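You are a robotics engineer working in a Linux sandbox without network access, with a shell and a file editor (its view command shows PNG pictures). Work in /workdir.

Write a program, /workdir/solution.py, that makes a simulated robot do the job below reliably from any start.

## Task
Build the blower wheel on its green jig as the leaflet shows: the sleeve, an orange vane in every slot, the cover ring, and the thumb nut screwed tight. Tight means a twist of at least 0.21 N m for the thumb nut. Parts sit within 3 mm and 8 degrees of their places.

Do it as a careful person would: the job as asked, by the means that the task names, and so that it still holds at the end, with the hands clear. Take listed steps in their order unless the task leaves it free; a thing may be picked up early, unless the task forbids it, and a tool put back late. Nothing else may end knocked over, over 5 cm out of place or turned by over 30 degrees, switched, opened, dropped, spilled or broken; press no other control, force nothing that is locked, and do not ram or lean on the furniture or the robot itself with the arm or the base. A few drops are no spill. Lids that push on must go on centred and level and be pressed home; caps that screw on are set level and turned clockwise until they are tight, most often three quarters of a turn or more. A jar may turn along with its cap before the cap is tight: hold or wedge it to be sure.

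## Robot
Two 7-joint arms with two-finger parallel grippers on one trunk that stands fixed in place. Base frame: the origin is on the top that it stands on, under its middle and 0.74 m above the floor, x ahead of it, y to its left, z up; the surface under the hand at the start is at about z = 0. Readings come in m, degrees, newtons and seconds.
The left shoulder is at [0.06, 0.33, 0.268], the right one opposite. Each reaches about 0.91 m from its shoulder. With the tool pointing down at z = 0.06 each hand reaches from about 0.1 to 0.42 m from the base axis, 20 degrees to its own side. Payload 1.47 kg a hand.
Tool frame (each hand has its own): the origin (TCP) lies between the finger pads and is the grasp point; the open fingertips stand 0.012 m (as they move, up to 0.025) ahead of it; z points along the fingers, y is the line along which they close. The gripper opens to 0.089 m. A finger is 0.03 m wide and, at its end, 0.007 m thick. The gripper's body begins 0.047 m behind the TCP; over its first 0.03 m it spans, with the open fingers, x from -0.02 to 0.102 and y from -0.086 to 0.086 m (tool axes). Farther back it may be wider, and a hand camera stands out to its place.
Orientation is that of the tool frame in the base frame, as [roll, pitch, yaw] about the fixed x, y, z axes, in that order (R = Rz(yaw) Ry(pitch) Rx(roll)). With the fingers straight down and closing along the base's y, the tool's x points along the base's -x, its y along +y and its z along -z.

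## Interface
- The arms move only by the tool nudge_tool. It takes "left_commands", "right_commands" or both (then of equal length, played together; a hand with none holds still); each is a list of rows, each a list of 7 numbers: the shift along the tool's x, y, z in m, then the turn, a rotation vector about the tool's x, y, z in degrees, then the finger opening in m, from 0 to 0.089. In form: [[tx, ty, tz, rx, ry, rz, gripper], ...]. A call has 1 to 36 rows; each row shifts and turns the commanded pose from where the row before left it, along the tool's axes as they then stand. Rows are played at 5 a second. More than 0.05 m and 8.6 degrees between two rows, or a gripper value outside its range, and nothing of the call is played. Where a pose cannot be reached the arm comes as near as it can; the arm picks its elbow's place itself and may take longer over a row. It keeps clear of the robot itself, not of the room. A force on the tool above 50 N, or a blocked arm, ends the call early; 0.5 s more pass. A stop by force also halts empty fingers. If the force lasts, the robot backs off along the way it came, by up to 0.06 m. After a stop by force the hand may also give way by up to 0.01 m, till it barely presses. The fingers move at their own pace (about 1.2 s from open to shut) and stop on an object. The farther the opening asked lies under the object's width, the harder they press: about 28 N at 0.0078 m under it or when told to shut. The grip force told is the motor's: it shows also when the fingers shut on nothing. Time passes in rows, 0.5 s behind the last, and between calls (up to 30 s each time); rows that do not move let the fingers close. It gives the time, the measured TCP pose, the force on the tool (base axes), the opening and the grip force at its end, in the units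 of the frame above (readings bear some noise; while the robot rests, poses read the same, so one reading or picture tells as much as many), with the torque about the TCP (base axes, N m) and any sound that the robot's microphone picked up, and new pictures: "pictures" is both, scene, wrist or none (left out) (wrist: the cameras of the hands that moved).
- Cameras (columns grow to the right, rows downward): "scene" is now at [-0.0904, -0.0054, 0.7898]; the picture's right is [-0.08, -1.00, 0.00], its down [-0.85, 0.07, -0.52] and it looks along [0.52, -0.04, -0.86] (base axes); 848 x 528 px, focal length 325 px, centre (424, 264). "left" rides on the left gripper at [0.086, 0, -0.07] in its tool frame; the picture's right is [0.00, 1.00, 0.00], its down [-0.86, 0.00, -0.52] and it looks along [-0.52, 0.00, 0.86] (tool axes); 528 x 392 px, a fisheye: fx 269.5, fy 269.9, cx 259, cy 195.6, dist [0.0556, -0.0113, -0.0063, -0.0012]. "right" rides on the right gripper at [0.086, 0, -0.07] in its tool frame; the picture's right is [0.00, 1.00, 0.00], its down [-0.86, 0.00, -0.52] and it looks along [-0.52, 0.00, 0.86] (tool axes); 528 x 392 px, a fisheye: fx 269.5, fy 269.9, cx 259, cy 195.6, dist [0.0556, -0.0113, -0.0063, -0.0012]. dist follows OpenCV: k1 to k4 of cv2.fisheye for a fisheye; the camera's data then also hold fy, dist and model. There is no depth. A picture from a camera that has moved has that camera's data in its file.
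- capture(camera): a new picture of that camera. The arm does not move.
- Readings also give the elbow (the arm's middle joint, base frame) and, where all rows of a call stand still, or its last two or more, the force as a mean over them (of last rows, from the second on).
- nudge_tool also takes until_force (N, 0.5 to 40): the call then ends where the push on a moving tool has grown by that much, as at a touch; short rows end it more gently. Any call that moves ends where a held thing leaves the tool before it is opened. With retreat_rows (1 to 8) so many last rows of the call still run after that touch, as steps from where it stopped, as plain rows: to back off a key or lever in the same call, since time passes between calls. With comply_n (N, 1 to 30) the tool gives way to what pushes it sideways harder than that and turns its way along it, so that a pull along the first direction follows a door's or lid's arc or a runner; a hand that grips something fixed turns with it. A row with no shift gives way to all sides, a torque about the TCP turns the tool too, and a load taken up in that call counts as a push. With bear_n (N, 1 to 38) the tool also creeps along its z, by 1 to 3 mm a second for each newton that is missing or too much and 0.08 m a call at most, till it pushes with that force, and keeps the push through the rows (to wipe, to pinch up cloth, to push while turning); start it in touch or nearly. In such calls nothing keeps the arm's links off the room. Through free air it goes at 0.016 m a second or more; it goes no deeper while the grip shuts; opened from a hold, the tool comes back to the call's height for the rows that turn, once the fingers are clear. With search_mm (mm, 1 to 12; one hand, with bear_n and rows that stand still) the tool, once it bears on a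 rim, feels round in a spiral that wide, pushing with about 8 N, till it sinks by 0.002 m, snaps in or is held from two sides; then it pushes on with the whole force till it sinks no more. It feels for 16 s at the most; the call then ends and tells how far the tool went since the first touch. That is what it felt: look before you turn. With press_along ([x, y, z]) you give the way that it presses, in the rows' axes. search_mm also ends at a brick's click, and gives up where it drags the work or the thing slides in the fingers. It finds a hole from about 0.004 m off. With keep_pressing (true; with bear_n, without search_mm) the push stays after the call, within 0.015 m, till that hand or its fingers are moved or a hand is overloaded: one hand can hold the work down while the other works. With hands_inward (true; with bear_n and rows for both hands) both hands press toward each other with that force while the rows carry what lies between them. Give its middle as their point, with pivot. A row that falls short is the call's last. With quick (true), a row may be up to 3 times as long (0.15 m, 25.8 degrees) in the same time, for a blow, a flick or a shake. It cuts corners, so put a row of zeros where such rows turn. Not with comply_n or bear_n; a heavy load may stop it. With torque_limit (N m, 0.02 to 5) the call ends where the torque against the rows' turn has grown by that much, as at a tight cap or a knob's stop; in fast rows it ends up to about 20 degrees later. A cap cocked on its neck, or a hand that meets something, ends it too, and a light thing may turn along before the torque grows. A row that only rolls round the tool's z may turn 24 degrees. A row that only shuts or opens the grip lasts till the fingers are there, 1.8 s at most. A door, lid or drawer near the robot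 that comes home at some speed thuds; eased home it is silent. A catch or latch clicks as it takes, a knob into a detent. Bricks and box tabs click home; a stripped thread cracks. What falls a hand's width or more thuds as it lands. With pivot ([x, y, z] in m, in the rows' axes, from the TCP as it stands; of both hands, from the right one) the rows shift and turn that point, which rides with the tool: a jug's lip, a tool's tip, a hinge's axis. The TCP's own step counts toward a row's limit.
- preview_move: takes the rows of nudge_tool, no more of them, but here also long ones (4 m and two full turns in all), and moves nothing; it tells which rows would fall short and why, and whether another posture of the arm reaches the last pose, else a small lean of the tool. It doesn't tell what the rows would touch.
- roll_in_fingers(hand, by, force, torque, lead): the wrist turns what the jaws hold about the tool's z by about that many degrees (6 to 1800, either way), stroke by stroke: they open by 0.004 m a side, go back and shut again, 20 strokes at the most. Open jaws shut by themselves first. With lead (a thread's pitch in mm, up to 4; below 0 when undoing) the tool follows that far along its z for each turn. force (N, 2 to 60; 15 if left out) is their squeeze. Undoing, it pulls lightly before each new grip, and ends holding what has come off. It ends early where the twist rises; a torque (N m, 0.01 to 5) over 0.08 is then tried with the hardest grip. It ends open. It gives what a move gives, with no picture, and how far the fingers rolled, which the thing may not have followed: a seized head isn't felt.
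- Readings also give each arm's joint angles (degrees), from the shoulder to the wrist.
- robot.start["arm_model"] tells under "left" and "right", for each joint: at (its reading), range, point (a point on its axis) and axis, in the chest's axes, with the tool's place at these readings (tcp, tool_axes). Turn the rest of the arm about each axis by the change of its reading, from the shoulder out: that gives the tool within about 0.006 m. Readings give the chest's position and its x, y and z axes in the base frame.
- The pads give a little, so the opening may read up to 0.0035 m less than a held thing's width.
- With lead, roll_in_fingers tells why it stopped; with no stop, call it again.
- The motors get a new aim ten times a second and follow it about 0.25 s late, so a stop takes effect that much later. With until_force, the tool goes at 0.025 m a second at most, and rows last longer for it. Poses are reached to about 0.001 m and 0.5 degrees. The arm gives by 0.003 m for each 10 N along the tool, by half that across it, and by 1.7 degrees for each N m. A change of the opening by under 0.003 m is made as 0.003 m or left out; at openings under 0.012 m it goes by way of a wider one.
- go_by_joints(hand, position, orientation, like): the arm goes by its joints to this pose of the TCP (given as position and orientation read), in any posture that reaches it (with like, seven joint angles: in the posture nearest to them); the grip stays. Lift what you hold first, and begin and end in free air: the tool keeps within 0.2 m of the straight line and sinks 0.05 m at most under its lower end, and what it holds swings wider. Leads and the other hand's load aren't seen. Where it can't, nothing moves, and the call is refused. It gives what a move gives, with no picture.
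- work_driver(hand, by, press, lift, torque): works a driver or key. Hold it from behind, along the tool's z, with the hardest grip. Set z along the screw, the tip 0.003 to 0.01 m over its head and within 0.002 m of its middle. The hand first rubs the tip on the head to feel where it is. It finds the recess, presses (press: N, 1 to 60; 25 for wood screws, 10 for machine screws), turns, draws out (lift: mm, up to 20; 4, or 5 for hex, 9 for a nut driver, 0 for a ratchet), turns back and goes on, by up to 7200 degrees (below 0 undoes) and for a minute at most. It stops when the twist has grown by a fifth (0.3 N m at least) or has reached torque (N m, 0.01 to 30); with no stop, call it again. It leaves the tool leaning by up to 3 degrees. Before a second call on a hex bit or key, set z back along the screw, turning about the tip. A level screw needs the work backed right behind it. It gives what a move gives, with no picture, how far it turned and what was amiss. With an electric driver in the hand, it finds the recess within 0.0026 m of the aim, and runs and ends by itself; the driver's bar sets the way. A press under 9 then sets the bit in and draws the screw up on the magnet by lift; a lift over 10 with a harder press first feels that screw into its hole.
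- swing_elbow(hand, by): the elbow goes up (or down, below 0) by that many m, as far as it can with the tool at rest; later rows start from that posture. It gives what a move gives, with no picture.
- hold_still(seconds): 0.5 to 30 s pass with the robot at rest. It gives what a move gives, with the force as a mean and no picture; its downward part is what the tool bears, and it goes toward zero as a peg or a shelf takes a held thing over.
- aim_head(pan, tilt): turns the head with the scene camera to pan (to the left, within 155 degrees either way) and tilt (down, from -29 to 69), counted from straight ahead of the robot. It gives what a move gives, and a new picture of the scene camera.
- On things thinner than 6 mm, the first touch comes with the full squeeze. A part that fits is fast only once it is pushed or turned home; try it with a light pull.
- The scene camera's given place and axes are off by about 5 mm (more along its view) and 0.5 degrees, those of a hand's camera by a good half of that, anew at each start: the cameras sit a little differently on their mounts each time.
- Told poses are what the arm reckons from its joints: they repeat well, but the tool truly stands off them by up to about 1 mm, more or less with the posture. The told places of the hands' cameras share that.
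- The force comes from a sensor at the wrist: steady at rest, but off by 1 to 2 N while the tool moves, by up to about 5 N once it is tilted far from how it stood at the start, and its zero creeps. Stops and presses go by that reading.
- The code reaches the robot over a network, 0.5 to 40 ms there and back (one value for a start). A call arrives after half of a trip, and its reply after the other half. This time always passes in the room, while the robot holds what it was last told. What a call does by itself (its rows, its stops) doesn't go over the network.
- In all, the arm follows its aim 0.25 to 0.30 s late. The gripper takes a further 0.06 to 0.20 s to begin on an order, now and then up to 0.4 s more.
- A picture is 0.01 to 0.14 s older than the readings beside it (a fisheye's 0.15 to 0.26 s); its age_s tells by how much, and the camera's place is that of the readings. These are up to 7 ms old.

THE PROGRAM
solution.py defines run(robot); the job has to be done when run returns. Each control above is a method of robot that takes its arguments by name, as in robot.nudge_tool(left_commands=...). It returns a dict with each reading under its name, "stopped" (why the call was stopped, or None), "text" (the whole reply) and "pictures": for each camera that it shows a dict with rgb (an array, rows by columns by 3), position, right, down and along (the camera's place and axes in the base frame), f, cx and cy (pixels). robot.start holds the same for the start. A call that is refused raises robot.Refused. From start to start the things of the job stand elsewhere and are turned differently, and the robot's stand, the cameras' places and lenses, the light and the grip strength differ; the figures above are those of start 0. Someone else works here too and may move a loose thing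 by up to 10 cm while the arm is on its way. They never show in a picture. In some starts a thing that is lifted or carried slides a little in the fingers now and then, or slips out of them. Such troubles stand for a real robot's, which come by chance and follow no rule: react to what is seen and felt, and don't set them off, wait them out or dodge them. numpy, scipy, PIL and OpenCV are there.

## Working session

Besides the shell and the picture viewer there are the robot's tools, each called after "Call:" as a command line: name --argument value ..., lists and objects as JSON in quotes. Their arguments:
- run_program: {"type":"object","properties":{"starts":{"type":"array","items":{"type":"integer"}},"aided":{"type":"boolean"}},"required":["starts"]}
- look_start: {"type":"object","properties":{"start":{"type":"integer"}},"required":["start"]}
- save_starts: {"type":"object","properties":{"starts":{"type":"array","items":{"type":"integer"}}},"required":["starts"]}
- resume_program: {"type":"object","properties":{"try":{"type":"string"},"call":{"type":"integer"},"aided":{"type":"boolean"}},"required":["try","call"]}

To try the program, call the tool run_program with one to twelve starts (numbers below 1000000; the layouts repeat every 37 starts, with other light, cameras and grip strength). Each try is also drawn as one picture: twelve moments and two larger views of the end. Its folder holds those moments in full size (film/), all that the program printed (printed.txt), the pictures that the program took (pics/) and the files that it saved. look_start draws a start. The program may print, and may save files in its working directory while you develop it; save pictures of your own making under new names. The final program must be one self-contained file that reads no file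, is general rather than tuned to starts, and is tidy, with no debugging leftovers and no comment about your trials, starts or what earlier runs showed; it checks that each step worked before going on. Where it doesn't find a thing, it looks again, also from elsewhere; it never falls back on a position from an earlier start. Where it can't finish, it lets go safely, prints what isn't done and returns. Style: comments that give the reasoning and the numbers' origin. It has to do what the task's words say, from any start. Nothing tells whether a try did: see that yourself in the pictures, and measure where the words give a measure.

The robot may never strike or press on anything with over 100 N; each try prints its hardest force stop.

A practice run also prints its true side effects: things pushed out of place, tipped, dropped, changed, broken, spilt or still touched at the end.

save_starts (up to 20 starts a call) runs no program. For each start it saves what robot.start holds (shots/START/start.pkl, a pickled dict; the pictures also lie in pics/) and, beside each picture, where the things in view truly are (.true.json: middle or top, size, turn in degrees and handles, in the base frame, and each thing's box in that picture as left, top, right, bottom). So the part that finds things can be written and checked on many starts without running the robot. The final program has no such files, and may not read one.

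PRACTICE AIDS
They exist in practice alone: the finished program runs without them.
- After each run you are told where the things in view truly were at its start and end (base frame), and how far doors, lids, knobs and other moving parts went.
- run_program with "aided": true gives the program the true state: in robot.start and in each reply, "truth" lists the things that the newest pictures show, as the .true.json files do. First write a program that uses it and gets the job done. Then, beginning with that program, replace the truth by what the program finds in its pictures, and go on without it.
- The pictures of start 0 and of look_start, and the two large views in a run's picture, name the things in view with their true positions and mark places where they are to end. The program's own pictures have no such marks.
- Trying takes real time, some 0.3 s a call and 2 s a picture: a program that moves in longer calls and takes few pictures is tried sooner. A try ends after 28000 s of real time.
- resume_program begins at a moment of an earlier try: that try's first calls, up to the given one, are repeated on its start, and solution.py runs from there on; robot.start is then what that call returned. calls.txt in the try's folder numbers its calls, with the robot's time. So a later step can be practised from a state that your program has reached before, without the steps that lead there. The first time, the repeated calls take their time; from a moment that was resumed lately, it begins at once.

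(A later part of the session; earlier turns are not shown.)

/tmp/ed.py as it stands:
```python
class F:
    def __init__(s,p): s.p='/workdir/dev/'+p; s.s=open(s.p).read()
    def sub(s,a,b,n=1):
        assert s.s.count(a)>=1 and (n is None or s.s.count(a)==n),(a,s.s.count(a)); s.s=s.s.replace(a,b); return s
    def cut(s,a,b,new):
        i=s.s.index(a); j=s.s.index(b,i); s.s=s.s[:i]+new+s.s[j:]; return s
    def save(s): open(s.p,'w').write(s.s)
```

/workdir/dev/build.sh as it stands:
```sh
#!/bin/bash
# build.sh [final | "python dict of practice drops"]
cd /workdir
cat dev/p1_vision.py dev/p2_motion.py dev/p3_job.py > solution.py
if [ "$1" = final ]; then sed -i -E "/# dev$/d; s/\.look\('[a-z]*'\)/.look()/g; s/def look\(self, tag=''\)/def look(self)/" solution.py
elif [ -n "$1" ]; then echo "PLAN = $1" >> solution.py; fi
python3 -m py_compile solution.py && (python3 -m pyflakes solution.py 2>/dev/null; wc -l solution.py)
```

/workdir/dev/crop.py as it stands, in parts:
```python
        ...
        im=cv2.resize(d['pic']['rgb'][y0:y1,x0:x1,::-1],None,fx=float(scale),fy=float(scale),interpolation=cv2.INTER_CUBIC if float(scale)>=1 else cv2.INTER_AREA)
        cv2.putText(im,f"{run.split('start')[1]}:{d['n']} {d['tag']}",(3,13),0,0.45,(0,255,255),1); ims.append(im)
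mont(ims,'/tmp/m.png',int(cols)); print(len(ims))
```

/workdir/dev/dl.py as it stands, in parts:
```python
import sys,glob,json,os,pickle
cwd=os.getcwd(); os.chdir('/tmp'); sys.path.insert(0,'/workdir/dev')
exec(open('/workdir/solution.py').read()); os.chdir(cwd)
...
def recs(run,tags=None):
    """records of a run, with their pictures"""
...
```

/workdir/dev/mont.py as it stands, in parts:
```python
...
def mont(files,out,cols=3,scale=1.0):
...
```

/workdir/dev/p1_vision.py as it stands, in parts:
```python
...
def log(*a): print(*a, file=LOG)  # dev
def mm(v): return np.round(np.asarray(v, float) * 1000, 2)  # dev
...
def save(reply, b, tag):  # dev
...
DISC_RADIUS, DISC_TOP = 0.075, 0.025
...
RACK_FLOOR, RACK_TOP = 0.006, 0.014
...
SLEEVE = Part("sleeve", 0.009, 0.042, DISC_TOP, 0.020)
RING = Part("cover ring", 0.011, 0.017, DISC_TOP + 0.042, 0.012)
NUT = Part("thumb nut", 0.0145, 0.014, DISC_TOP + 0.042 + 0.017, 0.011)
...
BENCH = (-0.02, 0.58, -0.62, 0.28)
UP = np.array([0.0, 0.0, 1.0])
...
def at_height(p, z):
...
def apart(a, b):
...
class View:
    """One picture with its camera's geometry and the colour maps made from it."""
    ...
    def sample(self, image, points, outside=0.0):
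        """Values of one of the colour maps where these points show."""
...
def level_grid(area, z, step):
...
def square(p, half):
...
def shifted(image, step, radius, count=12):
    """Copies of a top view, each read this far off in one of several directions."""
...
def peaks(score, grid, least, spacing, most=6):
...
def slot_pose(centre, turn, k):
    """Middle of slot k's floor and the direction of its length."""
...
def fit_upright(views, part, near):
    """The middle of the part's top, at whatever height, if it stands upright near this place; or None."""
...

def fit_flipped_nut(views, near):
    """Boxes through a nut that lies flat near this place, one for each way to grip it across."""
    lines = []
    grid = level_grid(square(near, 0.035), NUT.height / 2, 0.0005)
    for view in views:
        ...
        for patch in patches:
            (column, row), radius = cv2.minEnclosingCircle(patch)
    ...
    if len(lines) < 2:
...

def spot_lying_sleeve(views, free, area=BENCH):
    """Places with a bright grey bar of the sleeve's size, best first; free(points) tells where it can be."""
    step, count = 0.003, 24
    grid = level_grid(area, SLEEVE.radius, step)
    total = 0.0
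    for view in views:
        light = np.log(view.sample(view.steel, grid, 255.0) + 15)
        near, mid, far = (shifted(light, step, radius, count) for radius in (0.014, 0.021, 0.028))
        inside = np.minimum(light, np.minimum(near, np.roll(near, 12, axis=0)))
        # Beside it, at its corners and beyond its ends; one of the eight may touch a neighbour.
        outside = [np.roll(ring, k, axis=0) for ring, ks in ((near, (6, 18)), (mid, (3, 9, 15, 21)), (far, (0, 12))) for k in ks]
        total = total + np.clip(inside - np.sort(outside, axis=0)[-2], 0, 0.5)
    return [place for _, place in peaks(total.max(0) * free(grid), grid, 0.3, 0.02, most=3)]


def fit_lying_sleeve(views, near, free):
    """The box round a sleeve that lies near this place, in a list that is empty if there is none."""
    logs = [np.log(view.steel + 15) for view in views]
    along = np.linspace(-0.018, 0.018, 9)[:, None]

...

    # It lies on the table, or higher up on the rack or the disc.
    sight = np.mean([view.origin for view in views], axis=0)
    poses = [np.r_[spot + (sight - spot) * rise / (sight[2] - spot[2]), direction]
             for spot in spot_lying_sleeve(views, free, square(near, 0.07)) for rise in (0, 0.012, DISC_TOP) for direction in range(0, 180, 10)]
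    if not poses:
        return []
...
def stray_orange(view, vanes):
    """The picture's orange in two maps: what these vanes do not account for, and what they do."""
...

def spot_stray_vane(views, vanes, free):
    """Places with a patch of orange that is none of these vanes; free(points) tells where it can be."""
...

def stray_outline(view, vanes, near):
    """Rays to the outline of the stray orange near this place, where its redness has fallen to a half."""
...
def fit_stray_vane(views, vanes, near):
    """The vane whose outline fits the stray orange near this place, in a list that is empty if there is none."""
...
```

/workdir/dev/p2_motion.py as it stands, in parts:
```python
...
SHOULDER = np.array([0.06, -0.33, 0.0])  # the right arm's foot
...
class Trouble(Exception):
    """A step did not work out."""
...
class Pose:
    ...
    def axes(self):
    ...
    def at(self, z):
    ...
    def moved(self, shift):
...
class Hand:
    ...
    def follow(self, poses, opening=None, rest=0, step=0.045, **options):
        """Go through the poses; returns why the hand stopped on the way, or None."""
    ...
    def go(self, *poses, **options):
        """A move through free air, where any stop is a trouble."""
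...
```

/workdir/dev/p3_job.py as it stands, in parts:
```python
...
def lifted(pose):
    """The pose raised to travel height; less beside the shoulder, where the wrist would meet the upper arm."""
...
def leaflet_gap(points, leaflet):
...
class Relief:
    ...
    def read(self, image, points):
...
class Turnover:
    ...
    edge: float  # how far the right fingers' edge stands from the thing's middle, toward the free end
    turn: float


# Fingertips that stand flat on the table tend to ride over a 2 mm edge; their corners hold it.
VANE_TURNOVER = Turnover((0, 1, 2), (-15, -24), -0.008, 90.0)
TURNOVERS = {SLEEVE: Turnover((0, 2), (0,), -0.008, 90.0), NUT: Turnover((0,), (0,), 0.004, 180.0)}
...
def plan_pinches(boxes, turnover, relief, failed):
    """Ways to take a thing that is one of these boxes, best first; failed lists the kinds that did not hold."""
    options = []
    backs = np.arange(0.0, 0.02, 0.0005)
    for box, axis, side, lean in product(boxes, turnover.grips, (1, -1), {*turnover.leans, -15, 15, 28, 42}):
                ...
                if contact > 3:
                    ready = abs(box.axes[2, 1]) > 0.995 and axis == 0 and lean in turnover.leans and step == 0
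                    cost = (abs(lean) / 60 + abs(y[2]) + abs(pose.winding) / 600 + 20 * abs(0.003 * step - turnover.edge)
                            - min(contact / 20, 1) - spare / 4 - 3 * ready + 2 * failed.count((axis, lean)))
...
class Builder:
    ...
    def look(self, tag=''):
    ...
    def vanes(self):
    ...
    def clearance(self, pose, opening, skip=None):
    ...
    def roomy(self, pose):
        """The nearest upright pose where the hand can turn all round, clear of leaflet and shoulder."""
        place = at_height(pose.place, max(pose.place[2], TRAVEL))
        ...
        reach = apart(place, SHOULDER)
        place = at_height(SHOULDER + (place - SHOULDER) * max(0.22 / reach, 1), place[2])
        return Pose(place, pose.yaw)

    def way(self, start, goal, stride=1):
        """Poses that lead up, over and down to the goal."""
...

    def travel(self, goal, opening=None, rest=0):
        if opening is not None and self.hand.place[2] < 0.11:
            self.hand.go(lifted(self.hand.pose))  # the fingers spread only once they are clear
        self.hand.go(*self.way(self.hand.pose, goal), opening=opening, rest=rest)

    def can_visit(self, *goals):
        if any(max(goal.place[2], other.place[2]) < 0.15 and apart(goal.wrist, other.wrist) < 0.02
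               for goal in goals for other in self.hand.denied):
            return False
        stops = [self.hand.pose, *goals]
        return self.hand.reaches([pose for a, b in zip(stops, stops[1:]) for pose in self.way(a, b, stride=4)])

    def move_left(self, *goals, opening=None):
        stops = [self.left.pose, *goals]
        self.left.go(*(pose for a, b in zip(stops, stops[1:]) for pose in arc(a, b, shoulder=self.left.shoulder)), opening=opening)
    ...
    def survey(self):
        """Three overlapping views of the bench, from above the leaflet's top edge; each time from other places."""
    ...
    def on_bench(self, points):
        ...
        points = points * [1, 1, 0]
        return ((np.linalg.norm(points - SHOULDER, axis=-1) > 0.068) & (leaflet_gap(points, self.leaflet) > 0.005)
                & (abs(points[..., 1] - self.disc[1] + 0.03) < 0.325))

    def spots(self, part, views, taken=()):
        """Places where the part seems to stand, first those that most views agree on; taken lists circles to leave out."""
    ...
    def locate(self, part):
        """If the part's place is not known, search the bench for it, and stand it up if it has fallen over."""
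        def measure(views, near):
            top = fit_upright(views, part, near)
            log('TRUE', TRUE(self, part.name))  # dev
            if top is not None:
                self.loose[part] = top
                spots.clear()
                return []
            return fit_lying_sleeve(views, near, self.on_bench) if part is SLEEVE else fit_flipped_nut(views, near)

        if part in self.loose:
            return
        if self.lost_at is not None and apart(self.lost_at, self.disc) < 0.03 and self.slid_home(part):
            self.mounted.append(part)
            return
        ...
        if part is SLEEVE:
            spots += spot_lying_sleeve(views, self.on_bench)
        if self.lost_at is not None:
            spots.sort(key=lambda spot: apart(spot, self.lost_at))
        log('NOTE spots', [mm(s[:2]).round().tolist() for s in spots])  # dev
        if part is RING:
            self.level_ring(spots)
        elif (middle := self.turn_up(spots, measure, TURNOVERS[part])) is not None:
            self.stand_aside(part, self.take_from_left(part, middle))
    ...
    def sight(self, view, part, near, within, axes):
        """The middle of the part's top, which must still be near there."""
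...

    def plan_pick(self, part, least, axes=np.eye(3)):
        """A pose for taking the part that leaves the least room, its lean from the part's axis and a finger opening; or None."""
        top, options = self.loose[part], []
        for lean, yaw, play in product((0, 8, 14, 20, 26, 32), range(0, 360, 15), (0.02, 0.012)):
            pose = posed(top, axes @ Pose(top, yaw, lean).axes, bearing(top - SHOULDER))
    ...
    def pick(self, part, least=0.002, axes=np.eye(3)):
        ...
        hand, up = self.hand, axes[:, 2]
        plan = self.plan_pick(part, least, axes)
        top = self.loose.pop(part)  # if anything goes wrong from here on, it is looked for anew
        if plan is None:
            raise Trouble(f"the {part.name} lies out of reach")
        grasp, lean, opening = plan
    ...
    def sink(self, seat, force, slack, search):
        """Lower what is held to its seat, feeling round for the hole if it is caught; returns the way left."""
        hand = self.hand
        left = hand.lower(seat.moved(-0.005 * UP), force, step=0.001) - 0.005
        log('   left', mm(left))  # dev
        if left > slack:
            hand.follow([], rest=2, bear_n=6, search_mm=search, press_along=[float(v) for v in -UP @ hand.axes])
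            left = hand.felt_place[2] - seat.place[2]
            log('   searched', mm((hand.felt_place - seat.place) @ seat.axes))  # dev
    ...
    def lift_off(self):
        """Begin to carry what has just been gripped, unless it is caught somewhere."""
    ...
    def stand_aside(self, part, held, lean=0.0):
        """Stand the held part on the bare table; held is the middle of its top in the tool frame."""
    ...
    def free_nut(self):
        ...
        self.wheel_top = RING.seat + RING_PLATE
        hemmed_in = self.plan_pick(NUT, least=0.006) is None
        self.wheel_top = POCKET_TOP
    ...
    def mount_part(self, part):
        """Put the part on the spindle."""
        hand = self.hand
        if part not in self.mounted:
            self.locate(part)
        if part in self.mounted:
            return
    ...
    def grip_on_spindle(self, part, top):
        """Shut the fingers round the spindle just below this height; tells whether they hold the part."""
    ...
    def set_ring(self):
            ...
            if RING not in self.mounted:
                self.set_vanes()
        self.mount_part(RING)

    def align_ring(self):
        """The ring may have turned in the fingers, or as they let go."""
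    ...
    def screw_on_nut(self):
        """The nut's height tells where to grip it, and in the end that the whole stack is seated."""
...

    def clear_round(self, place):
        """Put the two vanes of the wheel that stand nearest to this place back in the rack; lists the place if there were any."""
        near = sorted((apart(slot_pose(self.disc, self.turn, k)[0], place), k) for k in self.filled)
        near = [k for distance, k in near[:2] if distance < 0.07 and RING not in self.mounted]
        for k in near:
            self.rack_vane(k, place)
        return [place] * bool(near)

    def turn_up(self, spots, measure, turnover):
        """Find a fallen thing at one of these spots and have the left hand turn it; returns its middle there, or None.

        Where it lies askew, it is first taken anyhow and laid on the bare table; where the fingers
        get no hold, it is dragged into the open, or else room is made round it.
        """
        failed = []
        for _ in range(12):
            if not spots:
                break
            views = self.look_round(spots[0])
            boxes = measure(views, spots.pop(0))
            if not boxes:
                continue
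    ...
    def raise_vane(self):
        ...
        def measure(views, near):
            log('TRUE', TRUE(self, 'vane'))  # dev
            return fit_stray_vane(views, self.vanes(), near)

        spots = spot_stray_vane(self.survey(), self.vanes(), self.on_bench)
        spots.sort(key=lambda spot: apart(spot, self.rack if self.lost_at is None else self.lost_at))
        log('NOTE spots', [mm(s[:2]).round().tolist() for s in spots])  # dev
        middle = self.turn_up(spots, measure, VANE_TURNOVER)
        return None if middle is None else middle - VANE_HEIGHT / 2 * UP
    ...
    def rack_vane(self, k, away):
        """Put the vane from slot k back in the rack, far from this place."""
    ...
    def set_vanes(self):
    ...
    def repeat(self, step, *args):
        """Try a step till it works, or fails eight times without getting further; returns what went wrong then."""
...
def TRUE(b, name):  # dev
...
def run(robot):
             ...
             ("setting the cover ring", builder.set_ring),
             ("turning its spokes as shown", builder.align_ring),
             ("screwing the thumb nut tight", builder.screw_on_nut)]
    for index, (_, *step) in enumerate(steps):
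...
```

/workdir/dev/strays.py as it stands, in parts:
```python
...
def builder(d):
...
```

```bash
cd /workdir; grep -n -i -B14 -A8 -E "above 50|force on|overload|blocked" runs/044_start48/log.txt | cut -c1-260 | head -60; grep -n -i "129" runs/044_start48/calls.txt | cut -c1-300
```

```text
43-  35 t=68 p=[ 275.5 -176.8  145.2] y=36 l=0 e=[ 0.1 -0.8  0.2] F=[-0.1 -0.3  0.1] T=[ 0.03 -0.02  0.  ] op=0.034 q7=-12.4 
44-  36 t=75 p=[ 275.5 -175.9   83.8] y=36 l=0 e=[0.1 0.1 0.8] F=[0.1 0.  0.6] T=[-0.01  0.01  0.01] op=0.034 q7=-12.2 
45-  37 t=76 p=[ 275.6 -175.9   83.8] y=36 l=0 e=[0.2 0.1 0.5] F=[0.3 0.  0.4] T=[-0.01  0.04  0.01] op=0.018 q7=-12.2 
46-  38 t=78 p=[ 275.5 -175.9   83.7] y=36 l=0 e=[0.  0.  0.2] F=[0.  0.1 0.4] T=[-0.02  0.    0.01] op=0.03 q7=-12.1 
47-  41 t=79 p=[ 275.1 -176.3  166.2] y=36 l=0 e=[-0.3 -0.3  1.2] F=[ 0.6 -0.5  0.6] T=[ 0.07  0.08 -0.01] op=0.03 q7=-11.8 
48-  42 t=82 p=[ 233.1 -390.2   84. ] y=-0 l=0 e=[-0.7  0.1  0.5] F=[ 0.  -0.3  0.2] T=[0.04 0.02 0.  ] op=0.024 q7=5.2 
49-  43 t=84 p=[ 233.1 -390.5   58.5] y=-0 l=0 e=[-0.7 -0.2 -0. ] F=[0.  0.  0.5] T=[0.   0.   0.01] op=0.024 q7=15.4 
50-  44 t=86 p=[ 233.  -390.1   58.4] y=-0 l=0 e=[-0.5  0.2 -0.1] F=[-0.1  1.9  0.5] T=[ 0.07 -0.03  0.  ] op=0.0019 q7=15.3 
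51-  45 t=87 p=[ 234.  -390.4   71.6] y=-0 l=0 e=[ 0.2 -0.1  1.1] F=[ 0.  -0.2  0.5] T=[0.03 0.   0.  ] op=0.0019 q7=14.9 
52-  46 t=91 p=[ 275.6 -234.7  105.9] y=-55 l=0 e=[ 0.3 -0.7  0.4] F=[-0.1 -0.2  0.4] T=[0.03 0.   0.01] op=0.0019 q7=86.9 
53-  47 look vover
54-   corner [ 0.0002 -0.0004] [ 0.76  0.   52.4 ] slot [-0.77 -0.06  0.1 ] turn -0.41 [ 0.19 -0.05  0.  ] 0.57 1
55-  48 t=93 p=[ 274.5 -233.5   87.2] y=-55 l=0 e=[-0.4 -0.2 -0.2] F=[ 0.  -0.3  0.4] T=[0.03 0.02 0.01] op=0.0019 q7=87.1 
56-   VANE 9 lean 0
57:  49 t=96 p=[ 275.6 -233.    77. ] y=-55 l=0 e=[0.7 0.3 4.6] F=[-0.3 -0.5  0.5] T=[0.04 0.   0.02] op=0.0019 q7=87.0 stopped in row 15 (right hand): the force on the tool changed by as much as was asked; the commanded pose now lies on the row's line, as far
58-   left -0.4
59-  50 t=97 p=[ 275.5 -233.    77. ] y=-55 l=0 e=[-0.1  0.   0. ] F=[-0.2 -0.5  0.4] T=[0.03 0.03 0.01] op=0.0019 q7=87.0 
60-  51 look vseat
61-   sunk [ 0.0002 -0.0071] [ 0.08 -0.69  0.4 ]
62-  52 t=98 p=[ 275.5 -233.    77. ] y=-55 l=0 e=[-0.1  0.   0. ] F=[-0.2 -0.2  0.2] T=[ 0.03 -0.03  0.01] op=0.012 q7=87.0 
63-  53 t=100 p=[ 275.1 -233.3  107.4] y=-55 l=0 e=[-0.5 -0.3  0.4] F=[ 0.  -0.4 -0.1] T=[0.06 0.   0.  ] op=0.012 q7=86.7 
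64-  55 t=101 p=[ 275.  -233.2  165.5] y=-55 l=0 e=[-0.6 -0.2  0.5] F=[ 0.1 -0.3  0.2] T=[0.04 0.01 0.01] op=0.012 q7=86.3 
65-  56 t=104 p=[ 233.  -427.8   84.8] y=-0 l=0 e=[-0.7  0.5  1.3] F=[-0.1 -0.2  0.3] T=[ 0.03 -0.01  0.01] op=0.024 q7=8.6 
66-  57 t=106 p=[ 233.4 -428.1   58.3] y=-0 l=0 e=[-0.3  0.2 -0.2] F=[-0.2 -0.4  0.3] T=[ 0.06 -0.02  0.01] op=0.024 q7=9.8 
67-  58 t=108 p=[ 233.3 -427.9   58.1] y=-0 l=0 e=[-0.3  0.3 -0.3] F=[-0.1  1.1  0.4] T=[0.07 0.01 0.03] op=0.0019 q7=9.7 
68-  59 t=109 p=[ 233.3 -428.7   70.9] y=-0 l=0 e=[-0.4 -0.4  0.4] F=[ 0.  -0.2  0.1] T=[0.03 0.   0.  ] op=0.0019 q7=8.8 
69-  60 t=113 p=[ 303.9 -226.6  106. ] y=-25 l=0 e=[-0.4 -0.3  0.5] F=[0.2 0.  0.4] T=[0.   0.02 0.01] op=0.0019 q7=61.1 
70-  61 look vover
71-   corner [-0.     -0.0004] [ 0.47  0.   52.1 ] slot [-0.3  -0.39  0.4 ] turn 0.01 [0.2  0.22 0.  ] 0.49 1
72-  62 t=115 p=[ 303.6 -225.7   87. ] y=-25 l=0 e=[-0.6  0.1 -0.1] F=[-0.2 -0.3  0.1] T=[ 0.04 -0.03  0.01] op=0.0019 q7=61.0 
73-   VANE 10 lean 0
74:  63 t=118 p=[ 304.2 -225.6   77. ] y=-25 l=0 e=[0.  0.2 4.9] F=[ 0.1 -0.3  0.8] T=[0.03 0.01 0.01] op=0.0019 q7=60.3 stopped in row 12 (right hand): the force on the tool changed by as much as was asked; the commanded pose now lies on the row's line, as fa
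75-   left -0.1
76-  64 t=118 p=[ 304.2 -225.6   77. ] y=-25 l=0 e=[0. 0. 0.] F=[ 0.  -0.3  0.7] T=[0.03 0.01 0.01] op=0.0019 q7=60.3 
77-  65 look vseat
78-   sunk [ 0.0002 -0.0072] [-0.07 -0.2   0.1 ]
79-  66 t=120 p=[ 304.2 -225.6   77. ] y=-25 l=0 e=[0. 0. 0.] F=[ 0.1 -0.2  0.4] T=[0.03 0.01 0.01] op=0.012 q7=60.3 
80-  67 t=121 p=[ 303.8 -226.1  107.4] y=-25 l=0 e=[-0.4 -0.5  0.4] F=[0.2 0.1 0.1] T=[-0.02  0.02  0.01] op=0.012 q7=60.3 
81-  69 t=122 p=[ 304.  -225.5  165.6] y=-25 l=0 e=[-0.2  0.1  0.6] F=[0.2 0.2 0.2] T=[-0.03  0.03  0.  ] op=0.012 q7=60.0 
82-  70 t=125 p=[ 289.3 -314.2   83.1] y=-0 l=0 e=[-0.6  0.2 -0.4] F=[0.1 0.  0.4] T=[0.   0.01 0.01] op=0.024 q7=29.6 
--
106-  97 look survey
107-  98 t=172 p=[ 350.  -129.7  249.7] y=0 l=0 e=[ 0.   0.3 -0.3] F=[0.1 0.1 0.3] T=[-0.01  0.01  0.  ] op=0.0888 q7=40.8 
108-  99 look survey
109-  100 t=175 p=[ 349.  -340.   249.7] y=0 l=0 e=[-1.   0.  -0.3] F=[ 0.1 -0.1  0.1] T=[0.   0.01 0.  ] op=0.0888 q7=20.1 
110-  101 look survey
111-NOTE spots [[316.0, -296.0]]
112-  103 t=180 p=[ 316.  -295.9  164.6] y=123 l=0 e=[ 0.   0.1 -0.4] F=[ 0.1 -0.1  0.1] T=[0.01 0.   0.  ] op=0.0888 q7=-75.2 
113-  104 look round
114-  106 t=186 p=[ 315.9 -295.5  164.7] y=8 l=0 e=[-0.1  0.5 -0.3] F=[ 0.3 -0.1  0.1] T=[0.01 0.04 0.  ] op=0.0888 q7=22.7 
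115-  107 look round
116-  109 t=191 p=[ 316.  -296.   164.8] y=-107 l=0 e=[ 0.  -0.  -0.2] F=[ 0.1 -0.2  0.2] T=[0.04 0.01 0.  ] op=0.0888 q7=120.8 
117-  110 look round
118-TRUE [([318.0, -291.0, 5.0], -42.0, 82), ([345.0, -312.0, 27.0], 0.0, 5)]
119-NOTE fit [ 317.96 -291.45    6.34] len [ 0.68  0.73 -0.13] n [0.   0.18 0.98] 0.99 1.0 [182, 205, 180]
120:  112 t=205 p=[ 308.9 -290.4   60.8] y=50 l=-15 e=[0.6 3.  7.8] F=[-0.5  0.   0.3] T=[-0.01 -0.1   0.  ] op=0.0312 q7=-1.0 stopped in row 30 (right hand): the force on the tool passed its limit at 129 N (the readings are from after the stop); the commanded
121-NOTE barred on the way
122-  114 t=206 p=[ 308.9 -291.2  164.9] y=50 l=-15 e=[ 0.  -0.8 -0.1] F=[-0.3  0.6 -0.7] T=[-0.08 -0.07 -0.04] op=0.0312 q7=-8.8 
123-  115 t=212 p=[ 335.3 -299.9   51.3] y=-41 l=-15 e=[-0.8 -0.  -0.1] F=[-0.3 -0.4  0.5] T=[ 0.09 -0.04  0.03] op=0.0473 q7=91.5 
124-  116 t=217 p=[ 334.7 -302.4   29.8] y=-41 l=-15 e=[ 0.7 -0.2  1.8] F=[ 0.  -0.2  0.4] T=[0.05 0.01 0.  ] op=0.0473 q7=95.3 
73:73 129.5 s nudge_tool
129:129 246.7 s capture
```

```bash
cd /workdir && for s in 44 47 53; do echo "== $s"; grep -E "^(NOTE|TRUE|TROUBLE|CRASH)" runs/044_start$s/log.txt | tac | sed '/dev drop/q' | tac | head -12 | cut -c1-170; done; for s in 56 41; do echo "== $s"; grep -E "^(NOTE|TRUE|TROUBLE|CRASH)" runs/044_start$s/log.txt | head -22 | cut -c1-330; done
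```

```text
== 44
NOTE dev drop 18 [ 313.9 -313.6  165.7] 0.0
TROUBLE dev
NOTE spots []
TROUBLE the thumb nut cannot be found or reached
NOTE spots []
TROUBLE the thumb nut cannot be found or reached
NOTE spots []
TROUBLE the thumb nut cannot be found or reached
NOTE spots []
TROUBLE the thumb nut cannot be found or reached
NOTE spots []
TROUBLE the thumb nut cannot be found or reached
== 47
NOTE dev drop 2 [ 382.5 -181.   164.6] 0.0
TROUBLE dev
NOTE spots []
TROUBLE the thumb nut cannot be found or reached
NOTE spots []
TROUBLE the thumb nut cannot be found or reached
NOTE spots []
TROUBLE the thumb nut cannot be found or reached
NOTE spots []
TROUBLE the thumb nut cannot be found or reached
NOTE spots []
TROUBLE the thumb nut cannot be found or reached
== 53
NOTE dev drop 4 [ 275.6 -173.1  137.7] 0.0
TROUBLE dev
NOTE top 96.6
NOTE spots []
TROUBLE the thumb nut cannot be found or reached
NOTE top 96.6
NOTE spots [[232.0, -167.0]]
NOTE upright [(0.0, 0.0), (0.7, 0.13), (0.38, 0.0)]
TRUE [([244.0, -160.0, 36.0], -81.0, 164)]
NOTE nut [ 242.89 -162.26   39.31]
NOTE no pinch
NOTE no drag
== 56
NOTE dev drop 4 [225.5 -75.  155.8] 0.0
TROUBLE dev
NOTE spots [[247.0, -89.0], [250.0, -65.0], [302.0, 113.0], [-5.0, 61.0]]
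NOTE upright [(0.3, 0.07), (0.0, 0.0), (0.33, 0.0)]
TRUE [([277.0, -67.0, 36.0], -48.0, 95)]
NOTE sleeve [268.19 -74.79  35.06] 50 [ 0.23  0.31  0.07 -0.04]
NOTE upright [(0.0, 0.0), (0.0, 0.0), (0.47, 0.12)]
TRUE [([277.0, -67.0, 36.0], -48.0, 95)]
NOTE sleeve [265.06 -81.01  34.56] 61 [ 0.18  0.28  0.14 -0.01]
NOTE upright [(0.0, 0.0), (0.0, 0.0), (0.47, 0.43)]
TRUE [([277.0, -67.0, 36.0], -48.0, 95)]
NOTE sleeve [320.59 159.13  -3.51] 126 [0.11 0.21 0.37 0.06]
NOTE askew [-0.3 -0.   2.2] time_s: 144.6 left_position: [0.2503, 0.4496, 0.3402] left_orientation: [179.7, -0.2, -0.2] left_wrist_force: [-0.1, -0.1, 0.0] left_mean force: [-0.17, -0.12, 0.02] left_ft_torque: [0.01, -0.03, 0.0] left_opening: 0.0888 left_grip_force: 0.0 left_joint angles
NOTE askew [-0.  -0.  82.2] time_s: 145.9 left_position: [0.2503, 0.4496, 0.3402] left_orientation: [179.7, -0.2, -0.2] left_wrist_force: [-0.1, 0.1, 0.1] left_ft_torque: [-0.02, -0.02, 0.0] left_opening: 0.0888 left_grip_force: 0.0 left_joint angles: [-13.3, -51.4, -10.9, 137.7, -8.2, 9
TROUBLE a move was cut short (the arm fell short)
NOTE spots [[160.0, -251.0], [139.0, -260.0], [303.0, 122.0], [142.0, -293.0]]
NOTE upright [(0.0, 0.0), (0.0, 0.0), (0.0, 0.0)]
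TRUE [([277.0, -66.0, 36.0], -48.0, 95)]
NOTE sleeve [ 198.97 -187.07    9.14] 65 [-0.05  0.06  0.19  0.39]
NOTE upright [(0.0, 0.0), (0.0, 0.0), (0.0, 0.0)]
TRUE [([277.0, -66.0, 36.0], -48.0, 95)]
NOTE sleeve [ 194.61 -308.05   13.08] -2 [0.04 0.29 0.13 0.11]
== 41
NOTE dev drop 4 [ 203.1 -134.1  165.1] 0.0
TROUBLE dev
NOTE spots [[275.0, 15.0], [571.0, -284.0], [565.0, -473.0], [568.0, -494.0]]
NOTE upright [(0.57, 0.1), (0.28, 0.07), (0.37, 0.48)]
TRUE [([7.0, -97.0, 8.0], -95.0, 90)]
NOTE sleeve [289.81 -45.94  23.22] 72 [ 0.02 -0.01  0.08  0.21]
NOTE upright [(0.0, 0.0), (0.0, 0.0), (0.32, 0.23)]
TRUE [([7.0, -97.0, 8.0], -95.0, 90)]
NOTE sleeve [ 624.42 -327.57    7.14] 124 [0.04 0.06 0.06 0.16]
NOTE upright [(0.0, 0.0), (0.0, 0.0), (0.0, 0.0)]
TRUE [([7.0, -97.0, 8.0], -95.0, 90)]
NOTE upright [(0.0, 0.0), (0.0, 0.0), (0.0, 0.0)]
TRUE [([7.0, -97.0, 8.0], -95.0, 90)]
TROUBLE the sleeve cannot be found or reached
NOTE spots [[275.0, 22.0], [-2.0, -95.0], [565.0, -371.0], [571.0, -398.0]]
NOTE upright [(0.35, 0.47), (0.57, 0.5), (0.47, 0.13)]
TRUE [([7.0, -97.0, 8.0], -95.0, 90)]
NOTE sleeve [218.27  80.64  -2.82] 101 [-0.03  0.08 -0.01  0.34]
NOTE upright [(0.0, 0.0), (0.0, 0.0), (0.0, 0.0)]
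TRUE [([7.0, -97.0, 8.0], -95.0, 90)]
NOTE sleeve [  6.5  -97.1    8.32] -4 [0.1  0.34 0.49 0.38]
NOTE upright [(0.0, 0.0), (0.0, 0.0), (0.0, 0.0)]
```

```bash
cd /workdir && cat > /tmp/sel.py <<'E'
import sys; sys.path.insert(0,'/workdir/dev')
from dl import *
# sel.py scale cols run:tag:first:count[:x0,x1,y0,y1] ...
sc=float(sys.argv[1]); ims=[]
for a in sys.argv[3:]:
    run,tag,first,count,*box=a.split(':'); x0,x1,y0,y1=map(int,box[0].split(',')) if box else (0,528,0,392)
    ds=recs(run,tag); ds=ds[int(first):][:int(count)] if int(first)<0 else [d for d in ds if d['n']>=int(first)][:int(count)]
    for d in ds:
        im=cv2.resize(d['pic']['rgb'][y0:y1,x0:x1,::-1],None,fx=sc,fy=sc,interpolation=cv2.INTER_CUBIC if sc>=1 else cv2.INTER_AREA)
        cv2.putText(im,f"{run.split('start')[1]}:{d['n']} {d['tag']}",(3,13),0,0.45,(0,255,255),1); ims.append(im)
mont(ims,'/tmp/m.png',int(sys.argv[2])); print(len(ims))
E
python3 /tmp/sel.py 0.8 3 044_start44:survey:-3:3 044_start47:survey:-3:3 044_start56:round:0:3; python3 - <<'E'
import sys; sys.path.insert(0,'/workdir/dev')
from dl import *
for d in recs('044_start44','survey')[-9:]:
    print(d['n'],[(t['centre'],t['tilt']) for t in d['truth'] or [] if 'nut' in t['name']])
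E
grep -A1 "askew" runs/044_start56/log.txt | grep -v askew | head -4 | cut -c1-200
```

```text
9
575 []
577 []
579 []
583 []
585 []
587 []
591 []
593 []
595 []
  79 t=145 p=[ 52.1  27.3 164.2] y=91 l=0 e=[-0.4  0.2 -0.8] F=[0. 0. 0.] T=[0.02 0.01 0.  ] op=0.0888 q7=4.1 
--
  84 t=146 p=[ 52.5  26.2 165.3] y=172 l=0 e=[-172.7  100.9    0.3] F=[0.1 0.  0. ] T=[0.   0.02 0.  ] op=0.0888 q7=2.9 
--
```

View /tmp/m.png

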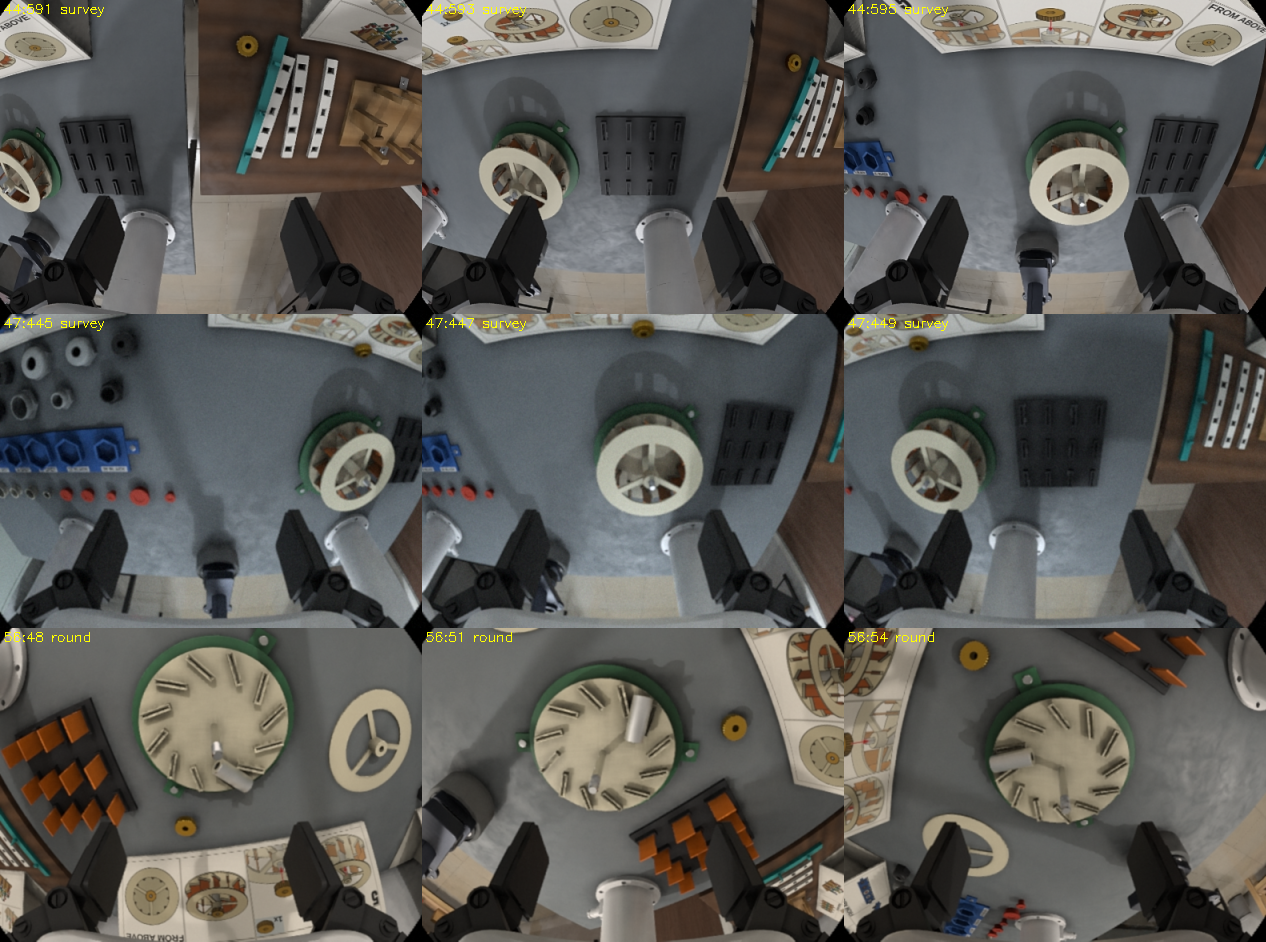

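```bash
cd /workdir && cp dev/p3_job.py dev/p3_job_v6.py && cp dev/p1_vision.py dev/p1_v6.py && python3 - <<'E'
exec(open('/tmp/ed.py').read())
f=F('p1_vision.py')
f.cut("def spot_lying_sleeve(","def fit_lying_sleeve(",'''def spot_lying_sleeve(views, free, area=BENCH):
    """Places with a bright grey bar of the sleeve's size, best first; free(points) tells where it can be."""
    step, count = 0.003, 24

    def bar_score(view, grid):
        light = np.log(view.sample(view.steel, grid, 255.0) + 15)
        near, mid, far = (shifted(light, step, radius, count) for radius in (0.014, 0.021, 0.028))
        inside = np.minimum(light, np.minimum(near, np.roll(near, 12, axis=0)))
        # Beside it, at its corners and beyond its ends; one of the eight may touch a neighbour.
        outside = [np.roll(ring, k, axis=0) for ring, ks in ((near, (6, 18)), (mid, (3, 9, 15, 21)), (far, (0, 12))) for k in ks]
        return np.clip(inside - np.sort(outside, axis=0)[-2], 0, 0.5)

    # It lies on the table, or higher up on the rack or the disc.
    grids = np.array([level_grid(area, SLEEVE.radius + rise, step) for rise in (0.0, RACK_TOP, DISC_TOP + 0.003)])
    score = np.array([sum(bar_score(view, grid) for view in views).max(0) for grid in grids])
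    return [place for _, place in peaks(score * free(grids), grids, 0.3, 0.025, most=3)]


''')
f.sub("    # It lies on the table, or higher up on the rack or the disc.\n    sight = np.mean([view.origin for view in views], axis=0)\n    poses = [np.r_[spot + (sight - spot) * rise / (sight[2] - spot[2]), direction]\n             for spot in spot_lying_sleeve(views, free, square(near, 0.07)) for rise in (0, 0.012, DISC_TOP) for direction in range(0, 180, 10)]\n",
"    poses = [np.r_[spot, direction] for spot in spot_lying_sleeve(views, free, square(near, 0.09)) for direction in range(0, 180, 10)]\n")
f.cut("def spot_stray_vane(","def stray_outline(",'''def spot_patches(views, images, free):
    """Places with a patch in these colour maps, one for each view; free(points) tells where it can be."""
    grid = level_grid(BENCH, 0.015, 0.003)
    score = sum(cv2.blur(view.sample(image, grid), (7, 7)) for view, image in zip(views, images))
    return [place for _, place in peaks(score * free(grid), grid, 0.15, 0.05)]


''')
f.sub('def fit_flipped_nut(views, near):\n    """Boxes through a nut that lies flat near this place, one for each way to grip it across."""','def fit_fallen_nut(views, near):\n    """Boxes through a nut that lies near this place, either way up, one for each way to grip it across."""')
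f.save()

f=F('p3_job.py')
f.sub("    turn: float\n\n","    turn: float  # 0 for a thing that only has to be brought into the open\n\n")
f.sub("                    ready = abs(box.axes[2, 1]) > 0.995 and axis == 0 and lean in turnover.leans and step == 0\n",
      "                    flat = abs(box.axes[2, 1]) > 0.995 and box.middle[2] < box.half[1] + 0.005\n"
      "                    ready = flat and turnover.turn > 0 and axis == 0 and lean in turnover.leans and step == 0\n")
f.sub("clear of leaflet and shoulder.","clear of leaflet, shoulder and trunk.")
f.sub("max(0.22 / reach, 1), place[2])\n","max(0.22 / reach, 1), place[2])\n        place[0] = max(place[0], np.sqrt(max(0.17 ** 2 - place[1] ** 2, 0)))\n")
f.cut("    def travel(self","    def can_visit(",'''    def travel(self, goal, opening=None, rest=0):
        """Go up, over and down to the goal; where that lies low or among things, the last of the way is felt."""
        hand, above = self.hand, goal
        if opening is not None and hand.place[2] < 0.11:
            hand.go(lifted(hand.pose))  # the fingers spread only once they are clear
        # At 0.08 the fingertips clear any loose part, at 0.13 the spindle too.
        while above.place[2] < 0.08 or (above.place[2] < 0.13 and self.clearance(above, opening or hand.opening) < 0.008):
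            above = above.moved(0.005 * UP)
        hand.go(*self.way(hand.pose, above), opening=opening, rest=rest)
        if above is not goal:
            log('   felt way', mm(above.place[2] - goal.place[2]))  # dev
            hand.go(goal, step=0.005, until_force=5, rest=rest)

''')
f.sub("        return ((np.linalg.norm(points - SHOULDER, axis=-1) > 0.068) & (leaflet_gap(points, self.leaflet) > 0.005)\n                & (abs(",
      "        return ((np.linalg.norm(points - SHOULDER, axis=-1) > 0.068) & (np.linalg.norm(points, axis=-1) > 0.08)\n                & (leaflet_gap(points, self.leaflet) > 0.0) & (abs(")
f.cut("        def measure(views, near):\n            top = fit_upright","        if self.lost_at is not None and apart(",'''        def measure(views, near):
            top = fit_upright(views, part, near)
            log('TRUE', TRUE(self, part.name))  # dev
            if top is not None and self.plan_pick(part, top):
                self.loose[part] = top
                spots.clear()
                return [], None
            boxes = fit_lying_sleeve(views, near, self.on_bench) if part is SLEEVE else fit_fallen_nut(views, near)
            return boxes, TURNOVERS[part] if top is None else replace(TURNOVERS[part], turn=0.0)

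        if part in [*self.loose, *self.mounted]:
            return
''')
f.sub("            spots += spot_lying_sleeve(views, self.on_bench)\n","            spots += spot_lying_sleeve(views, self.on_bench)\n        elif part is NUT:\n            spots += spot_patches(views, [view.yellow for view in views], self.on_bench)[:2]\n")
f.sub("self.turn_up(spots, measure, TURNOVERS[part])","self.turn_up(spots, measure)")
f.sub("    def plan_pick(self, part, least, axes=np.eye(3)):","    def plan_pick(self, part, top, least=0.002, axes=np.eye(3)):")
f.sub("        top, options = self.loose[part], []\n","        options = []\n")
f.sub("        plan = self.plan_pick(part, least, axes)\n        top = self.loose.pop(part)  # if anything goes wrong from here on, it is looked for anew\n",
      "        top = self.loose.pop(part)  # if anything goes wrong from here on, it is looked for anew\n        plan = self.plan_pick(part, top, least, axes)\n")
f.sub("self.plan_pick(NUT, least=0.006)","self.plan_pick(NUT, self.loose[NUT], least=0.006)")
f.sub("        if part not in self.mounted:\n            self.locate(part)\n        if part in self.mounted:","        self.locate(part)\n        if part in self.mounted:")
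f.sub("                self.set_vanes()\n        self.mount_part(RING)\n","                self.set_vanes()\n        self.mount_part(RING)\n        self.align_ring()\n")
f.sub("""             ("turning its spokes as shown", builder.align_ring),\n""","")
f.sub("        hand = self.hand\n        self.mount_part(NUT)\n","""        hand = self.hand
        self.locate(NUT)
        if self.lost_at is not None and NUT not in self.mounted:
            self.set_ring()  # a falling nut may have turned it, or it had to come off to free the nut
        self.mount_part(NUT)
""")
f.cut("    def clear_round(","    def turn_up(",'''    def clear_round(self, place):
        """Make room round a place in or at the wheel; lists the place if there was anything to take away.

        The ring comes off first; after that, the two nearest vanes go back in the rack.
        """
        near = sorted((apart(slot_pose(self.disc, self.turn, k)[0], place), k) for k in self.filled)
        near = [k for distance, k in near[:2] if distance < 0.07]
        if near and RING in self.mounted:
            top = at_height(self.disc, RING.seat + RING.height)
            if not self.grip_on_spindle(RING, top[2]):
                raise Trouble("the cover ring's hub cannot be gripped")
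            held = (top - self.hand.felt_place) @ self.hand.felt_axes
            self.mounted.remove(RING)
            self.lift_off()
            self.stand_aside(RING, held)
        else:
            for k in near:
                self.rack_vane(k, place)
        return [place] * bool(near)

''')
f.sub("def turn_up(self, spots, measure, turnover):","def turn_up(self, spots, measure):")
f.sub("        Where it lies askew, it is first taken anyhow and laid on the bare table; where the fingers\n        get no hold, it is dragged into the open, or else room is made round it.",
      "        measure(views, spot) gives its boxes and its turnover. Where it lies askew or on something, it is\n        first taken anyhow and laid on the bare table; where the fingers get no hold, it is dragged into\n        the open, or else room is made round it.")
f.sub("            boxes = measure(views, spots.pop(0))","            boxes, turnover = measure(views, spots.pop(0))")
f.sub("            return fit_stray_vane(views, self.vanes(), near)\n\n        spots = spot_stray_vane(self.survey(), self.vanes(), self.on_bench)\n",
      "            return fit_stray_vane(views, self.vanes(), near), VANE_TURNOVER\n\n        views = self.survey()\n        spots = spot_patches(views, [stray_orange(view, self.vanes())[0] for view in views], self.on_bench)\n")
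f.sub("self.turn_up(spots, measure, VANE_TURNOVER)","self.turn_up(spots, measure)")
f.save()
E
dev/build.sh; cat > /tmp/ts.py <<'E'
import sys; sys.path.insert(0,'/workdir/dev')
from dl import *
import dl
from multiprocessing import Pool
class B(Builder):
    def __init__(s,d): s.__dict__.update(d)
def job(run):
    try: ds=recs(run,'round,survey')
    except Exception: return []
    out=[]; i=0; cnt={'round':0,'survey':0}
    while i<len(ds)-2:
        g=ds[i:i+3]; d=g[0]
        if any(x['tag']!=d['tag'] for x in g) or g[2]['n']-g[0]['n']>10 or (d['tag']=='round' and max(apart(x['place'],d['place']) for x in g)>0.01): i+=1; continue
        i+=3
        T=[t for x in g for t in (x.get('truth') or []) if 'sleeve' in t['name']]
        if not T or d['disc'] is None or cnt[d['tag']]>=2 or not 45<T[0]['tilt']<135: continue
        t=T[0]; b=B(d); V=[View(x['pic'],x['mount']) for x in g]
        if d['tag']=='survey':
            cnt['survey']+=1
            s=spot_lying_sleeve(V,b.on_bench); e=[round(apart(p,t['centre'])*1000) for p in s]
            if not e or e[0]>15: out.append(f"{run[:3]}:{run[9:]} S z{t['centre'][2]*1000:.0f} {e}")
            else: out.append('.')
            continue
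        if apart(t['centre'],d['place'])>0.08: continue
        cnt['round']+=1; L=[]; dl.log=lambda *a:L.append(a)
        r=fit_lying_sleeve(V,at_height(d['place'],0.01),b.on_bench)
        out.append(f"{run[:3]}:{run[9:]} z{t['centre'][2]*1000:.0f} t{t['tilt']}: "+(f"NONE {L[-1][1:] if L else ''}" if not r else f"e={np.linalg.norm(r[0].middle-t['centre'])*1000:.1f}"))
    return out
print(*sum(Pool(2).map(job,[os.path.basename(f) for f in sorted(glob.glob('/workdir/runs/04[24]*')+glob.glob('/workdir/runs/036*'))]),[]),sep='; ')
E
python3 /tmp/ts.py
```

```text
1890 solution.py
.; 036:0 z8 t90: e=1.2; .; 036:28 z8 t90: NONE (array([146.27,  40.32,  11.59]), 55, array([0.14, 0.01, 0.  , 0.19], dtype=float32)); 036:28 S z8 [529, 21, 561]; 036:28 z8 t90: NONE (array([ 72.57, -20.77,  38.04]), 86, array([ 0.32, -0.01,  0.28, -0.14], dtype=float32)); .; 036:33 z8 t90: e=1.9; .; 036:34 z8 t90: e=0.2; .; 036:35 z8 t90: e=0.7; .; 036:35 z8 t90: e=1.4; .; 036:36 z8 t90: e=1.4; 036:36 z8 t90: e=0.8; .; .; .; .; 036:6 z8 t90: e=1.0; .; 042:38 z8 t90: e=0.8; 042:41 S z8 [266, 277, 293]; .; 042:41 z8 t90: e=0.5; 042:41 z8 t90: e=0.7; .; 042:55 z8 t90: e=0.8; .; 042:57 z8 t90: e=2.0; 044:41 S z8 [418, 405, 438]; .; .; 044:50 z8 t90: e=1.5; .; 044:52 z8 t90: e=1.5; .; 044:56 z36 t95: e=1.6; 044:56 z36 t95: e=1.5; .
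```

```bash
cd /workdir && for s in 47 50 53; do grep -E "dev drop|look survey" runs/044_start$s/log.txt | tac | sed '/dev drop/q' | tac | sed -n 2p; done; grep -m4 "look survey" runs/044_start56/log.txt | tail -1
cat > /tmp/t_nut.py <<'E'
def test(b):
    b.mounted=[SLEEVE,RING]
    r=b.repeat(lambda: (setattr(b,'lost_at',b.lost_at if b.lost_at is not None else b.disc+[0.05,0,0]), b.screw_on_nut()))
    log('NOTE RESULT', r); b.hand.follow([b.hand.pose.at(0.2)]); b.look('end')
E
```

```text
  397 look survey
  467 look survey
  463 look survey
  41 look survey
```

```bash
cd /workdir && python3 dev/mk.py 044_start47:397,044_start50:467,044_start53:463 /tmp/t_nut.py && tail -5 solution.py | cut -c1-150
```

```text
        import traceback; log('CRASH', traceback.format_exc()[-300:].replace('\n', '|'))
def test(b):
    b.mounted=[SLEEVE,RING]
    r=b.repeat(lambda: (setattr(b,'lost_at',b.lost_at if b.lost_at is not None else b.disc+[0.05,0,0]), b.screw_on_nut()))
    log('NOTE RESULT', r); b.hand.follow([b.hand.pose.at(0.2)]); b.look('end')
```

Call:
resume_program --try "044_start47" --call 397 --aided true

```text
start 47: the program ran to its end; ended at 1440 s after 219 calls; force stops 0; side effects: none; picture: runs/045_start47/film.png
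truly, at the start (base frame, m): orange vane middle [0.234, -0.363, 0.027], turned 0.0 degrees; orange vane middle [0.234, -0.401, 0.027], turned 0.0 degrees; orange vane middle [0.234, -0.439, 0.027], turned 0.0 degrees; orange vane middle [0.234, -0.477, 0.027], turned 0.0 degrees; orange vane middle [0.29, -0.363, 0.027], turned 0.0 degrees; orange vane middle [0.29, -0.401, 0.027], turned 0.0 degrees; orange vane middle [0.29, -0.439, 0.027], turned 0.0 degrees; orange vane middle [0.29, -0.477, 0.027], turned 0.0 degrees; orange vane middle [0.346, -0.363, 0.027], turned 0.0 degrees; orange vane middle [0.346, -0.401, 0.027], turned 0.0 degrees; orange vane middle [0.346, -0.439, 0.027], turned 0.0 degrees; orange vane middle [0.346, -0.477, 0.027], turned 0.0 degrees; spacer sleeve middle [0.428, -0.393, 0.021], turned 72.0 degrees; cover ring middle [0.349, -0.023, 0.009], turned -64.0 degrees; thumb nut middle [0.41, -0.171, 0.007], turned -112.0 degrees; leaflet middle [0.566, -0.188, 0.133], turned -91.0 degrees
truly, at the end (base frame, m): orange vane middle [0.275, -0.167, 0.046], turned 125.0 degrees; orange vane middle [0.275, -0.283, 0.046], turned -55.0 degrees; orange vane middle [0.304, -0.275, 0.046], turned -25.0 degrees; orange vane middle [0.325, -0.196, 0.046], turned 65.0 degrees; orange vane middle [0.325, -0.254, 0.046], turned 5.0 degrees; orange vane middle [0.333, -0.225, 0.046], turned 35.0 degrees; orange vane middle [0.305, -0.175, 0.046], turned 95.0 degrees; orange vane middle [0.226, -0.196, 0.046], turned 4.0 degrees; orange vane middle [0.246, -0.175, 0.046], turned -25.0 degrees; orange vane middle [0.218, -0.225, 0.046], turned 35.0 degrees; orange vane middle [0.225, -0.254, 0.046], turned 65.0 degrees; orange vane middle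 [0.246, -0.275, 0.046], turned 95.0 degrees; spacer sleeve middle [0.276, -0.225, 0.046], turned -176.0 degrees; cover ring middle [0.276, -0.225, 0.076], turned -90.0 degrees; thumb nut middle [0.466, -0.214, 0.016], turned 158.0 degrees; leaflet middle [0.567, -0.188, 0.133], turned -91.0 degrees
Trouble: the thumb nut cannot be found or reached.
Trouble: the thumb nut cannot be found or reached.
Trouble: the thumb nut cannot be found or reached.
Trouble: the thumb nut cannot be found or reached.
Trouble: the thumb nut cannot be found or reached.
Trouble: the thumb nut cannot be found or reached.
Trouble: the thumb nut cannot be found or reached.
Trouble: the thumb nut cannot be found or reached.
```

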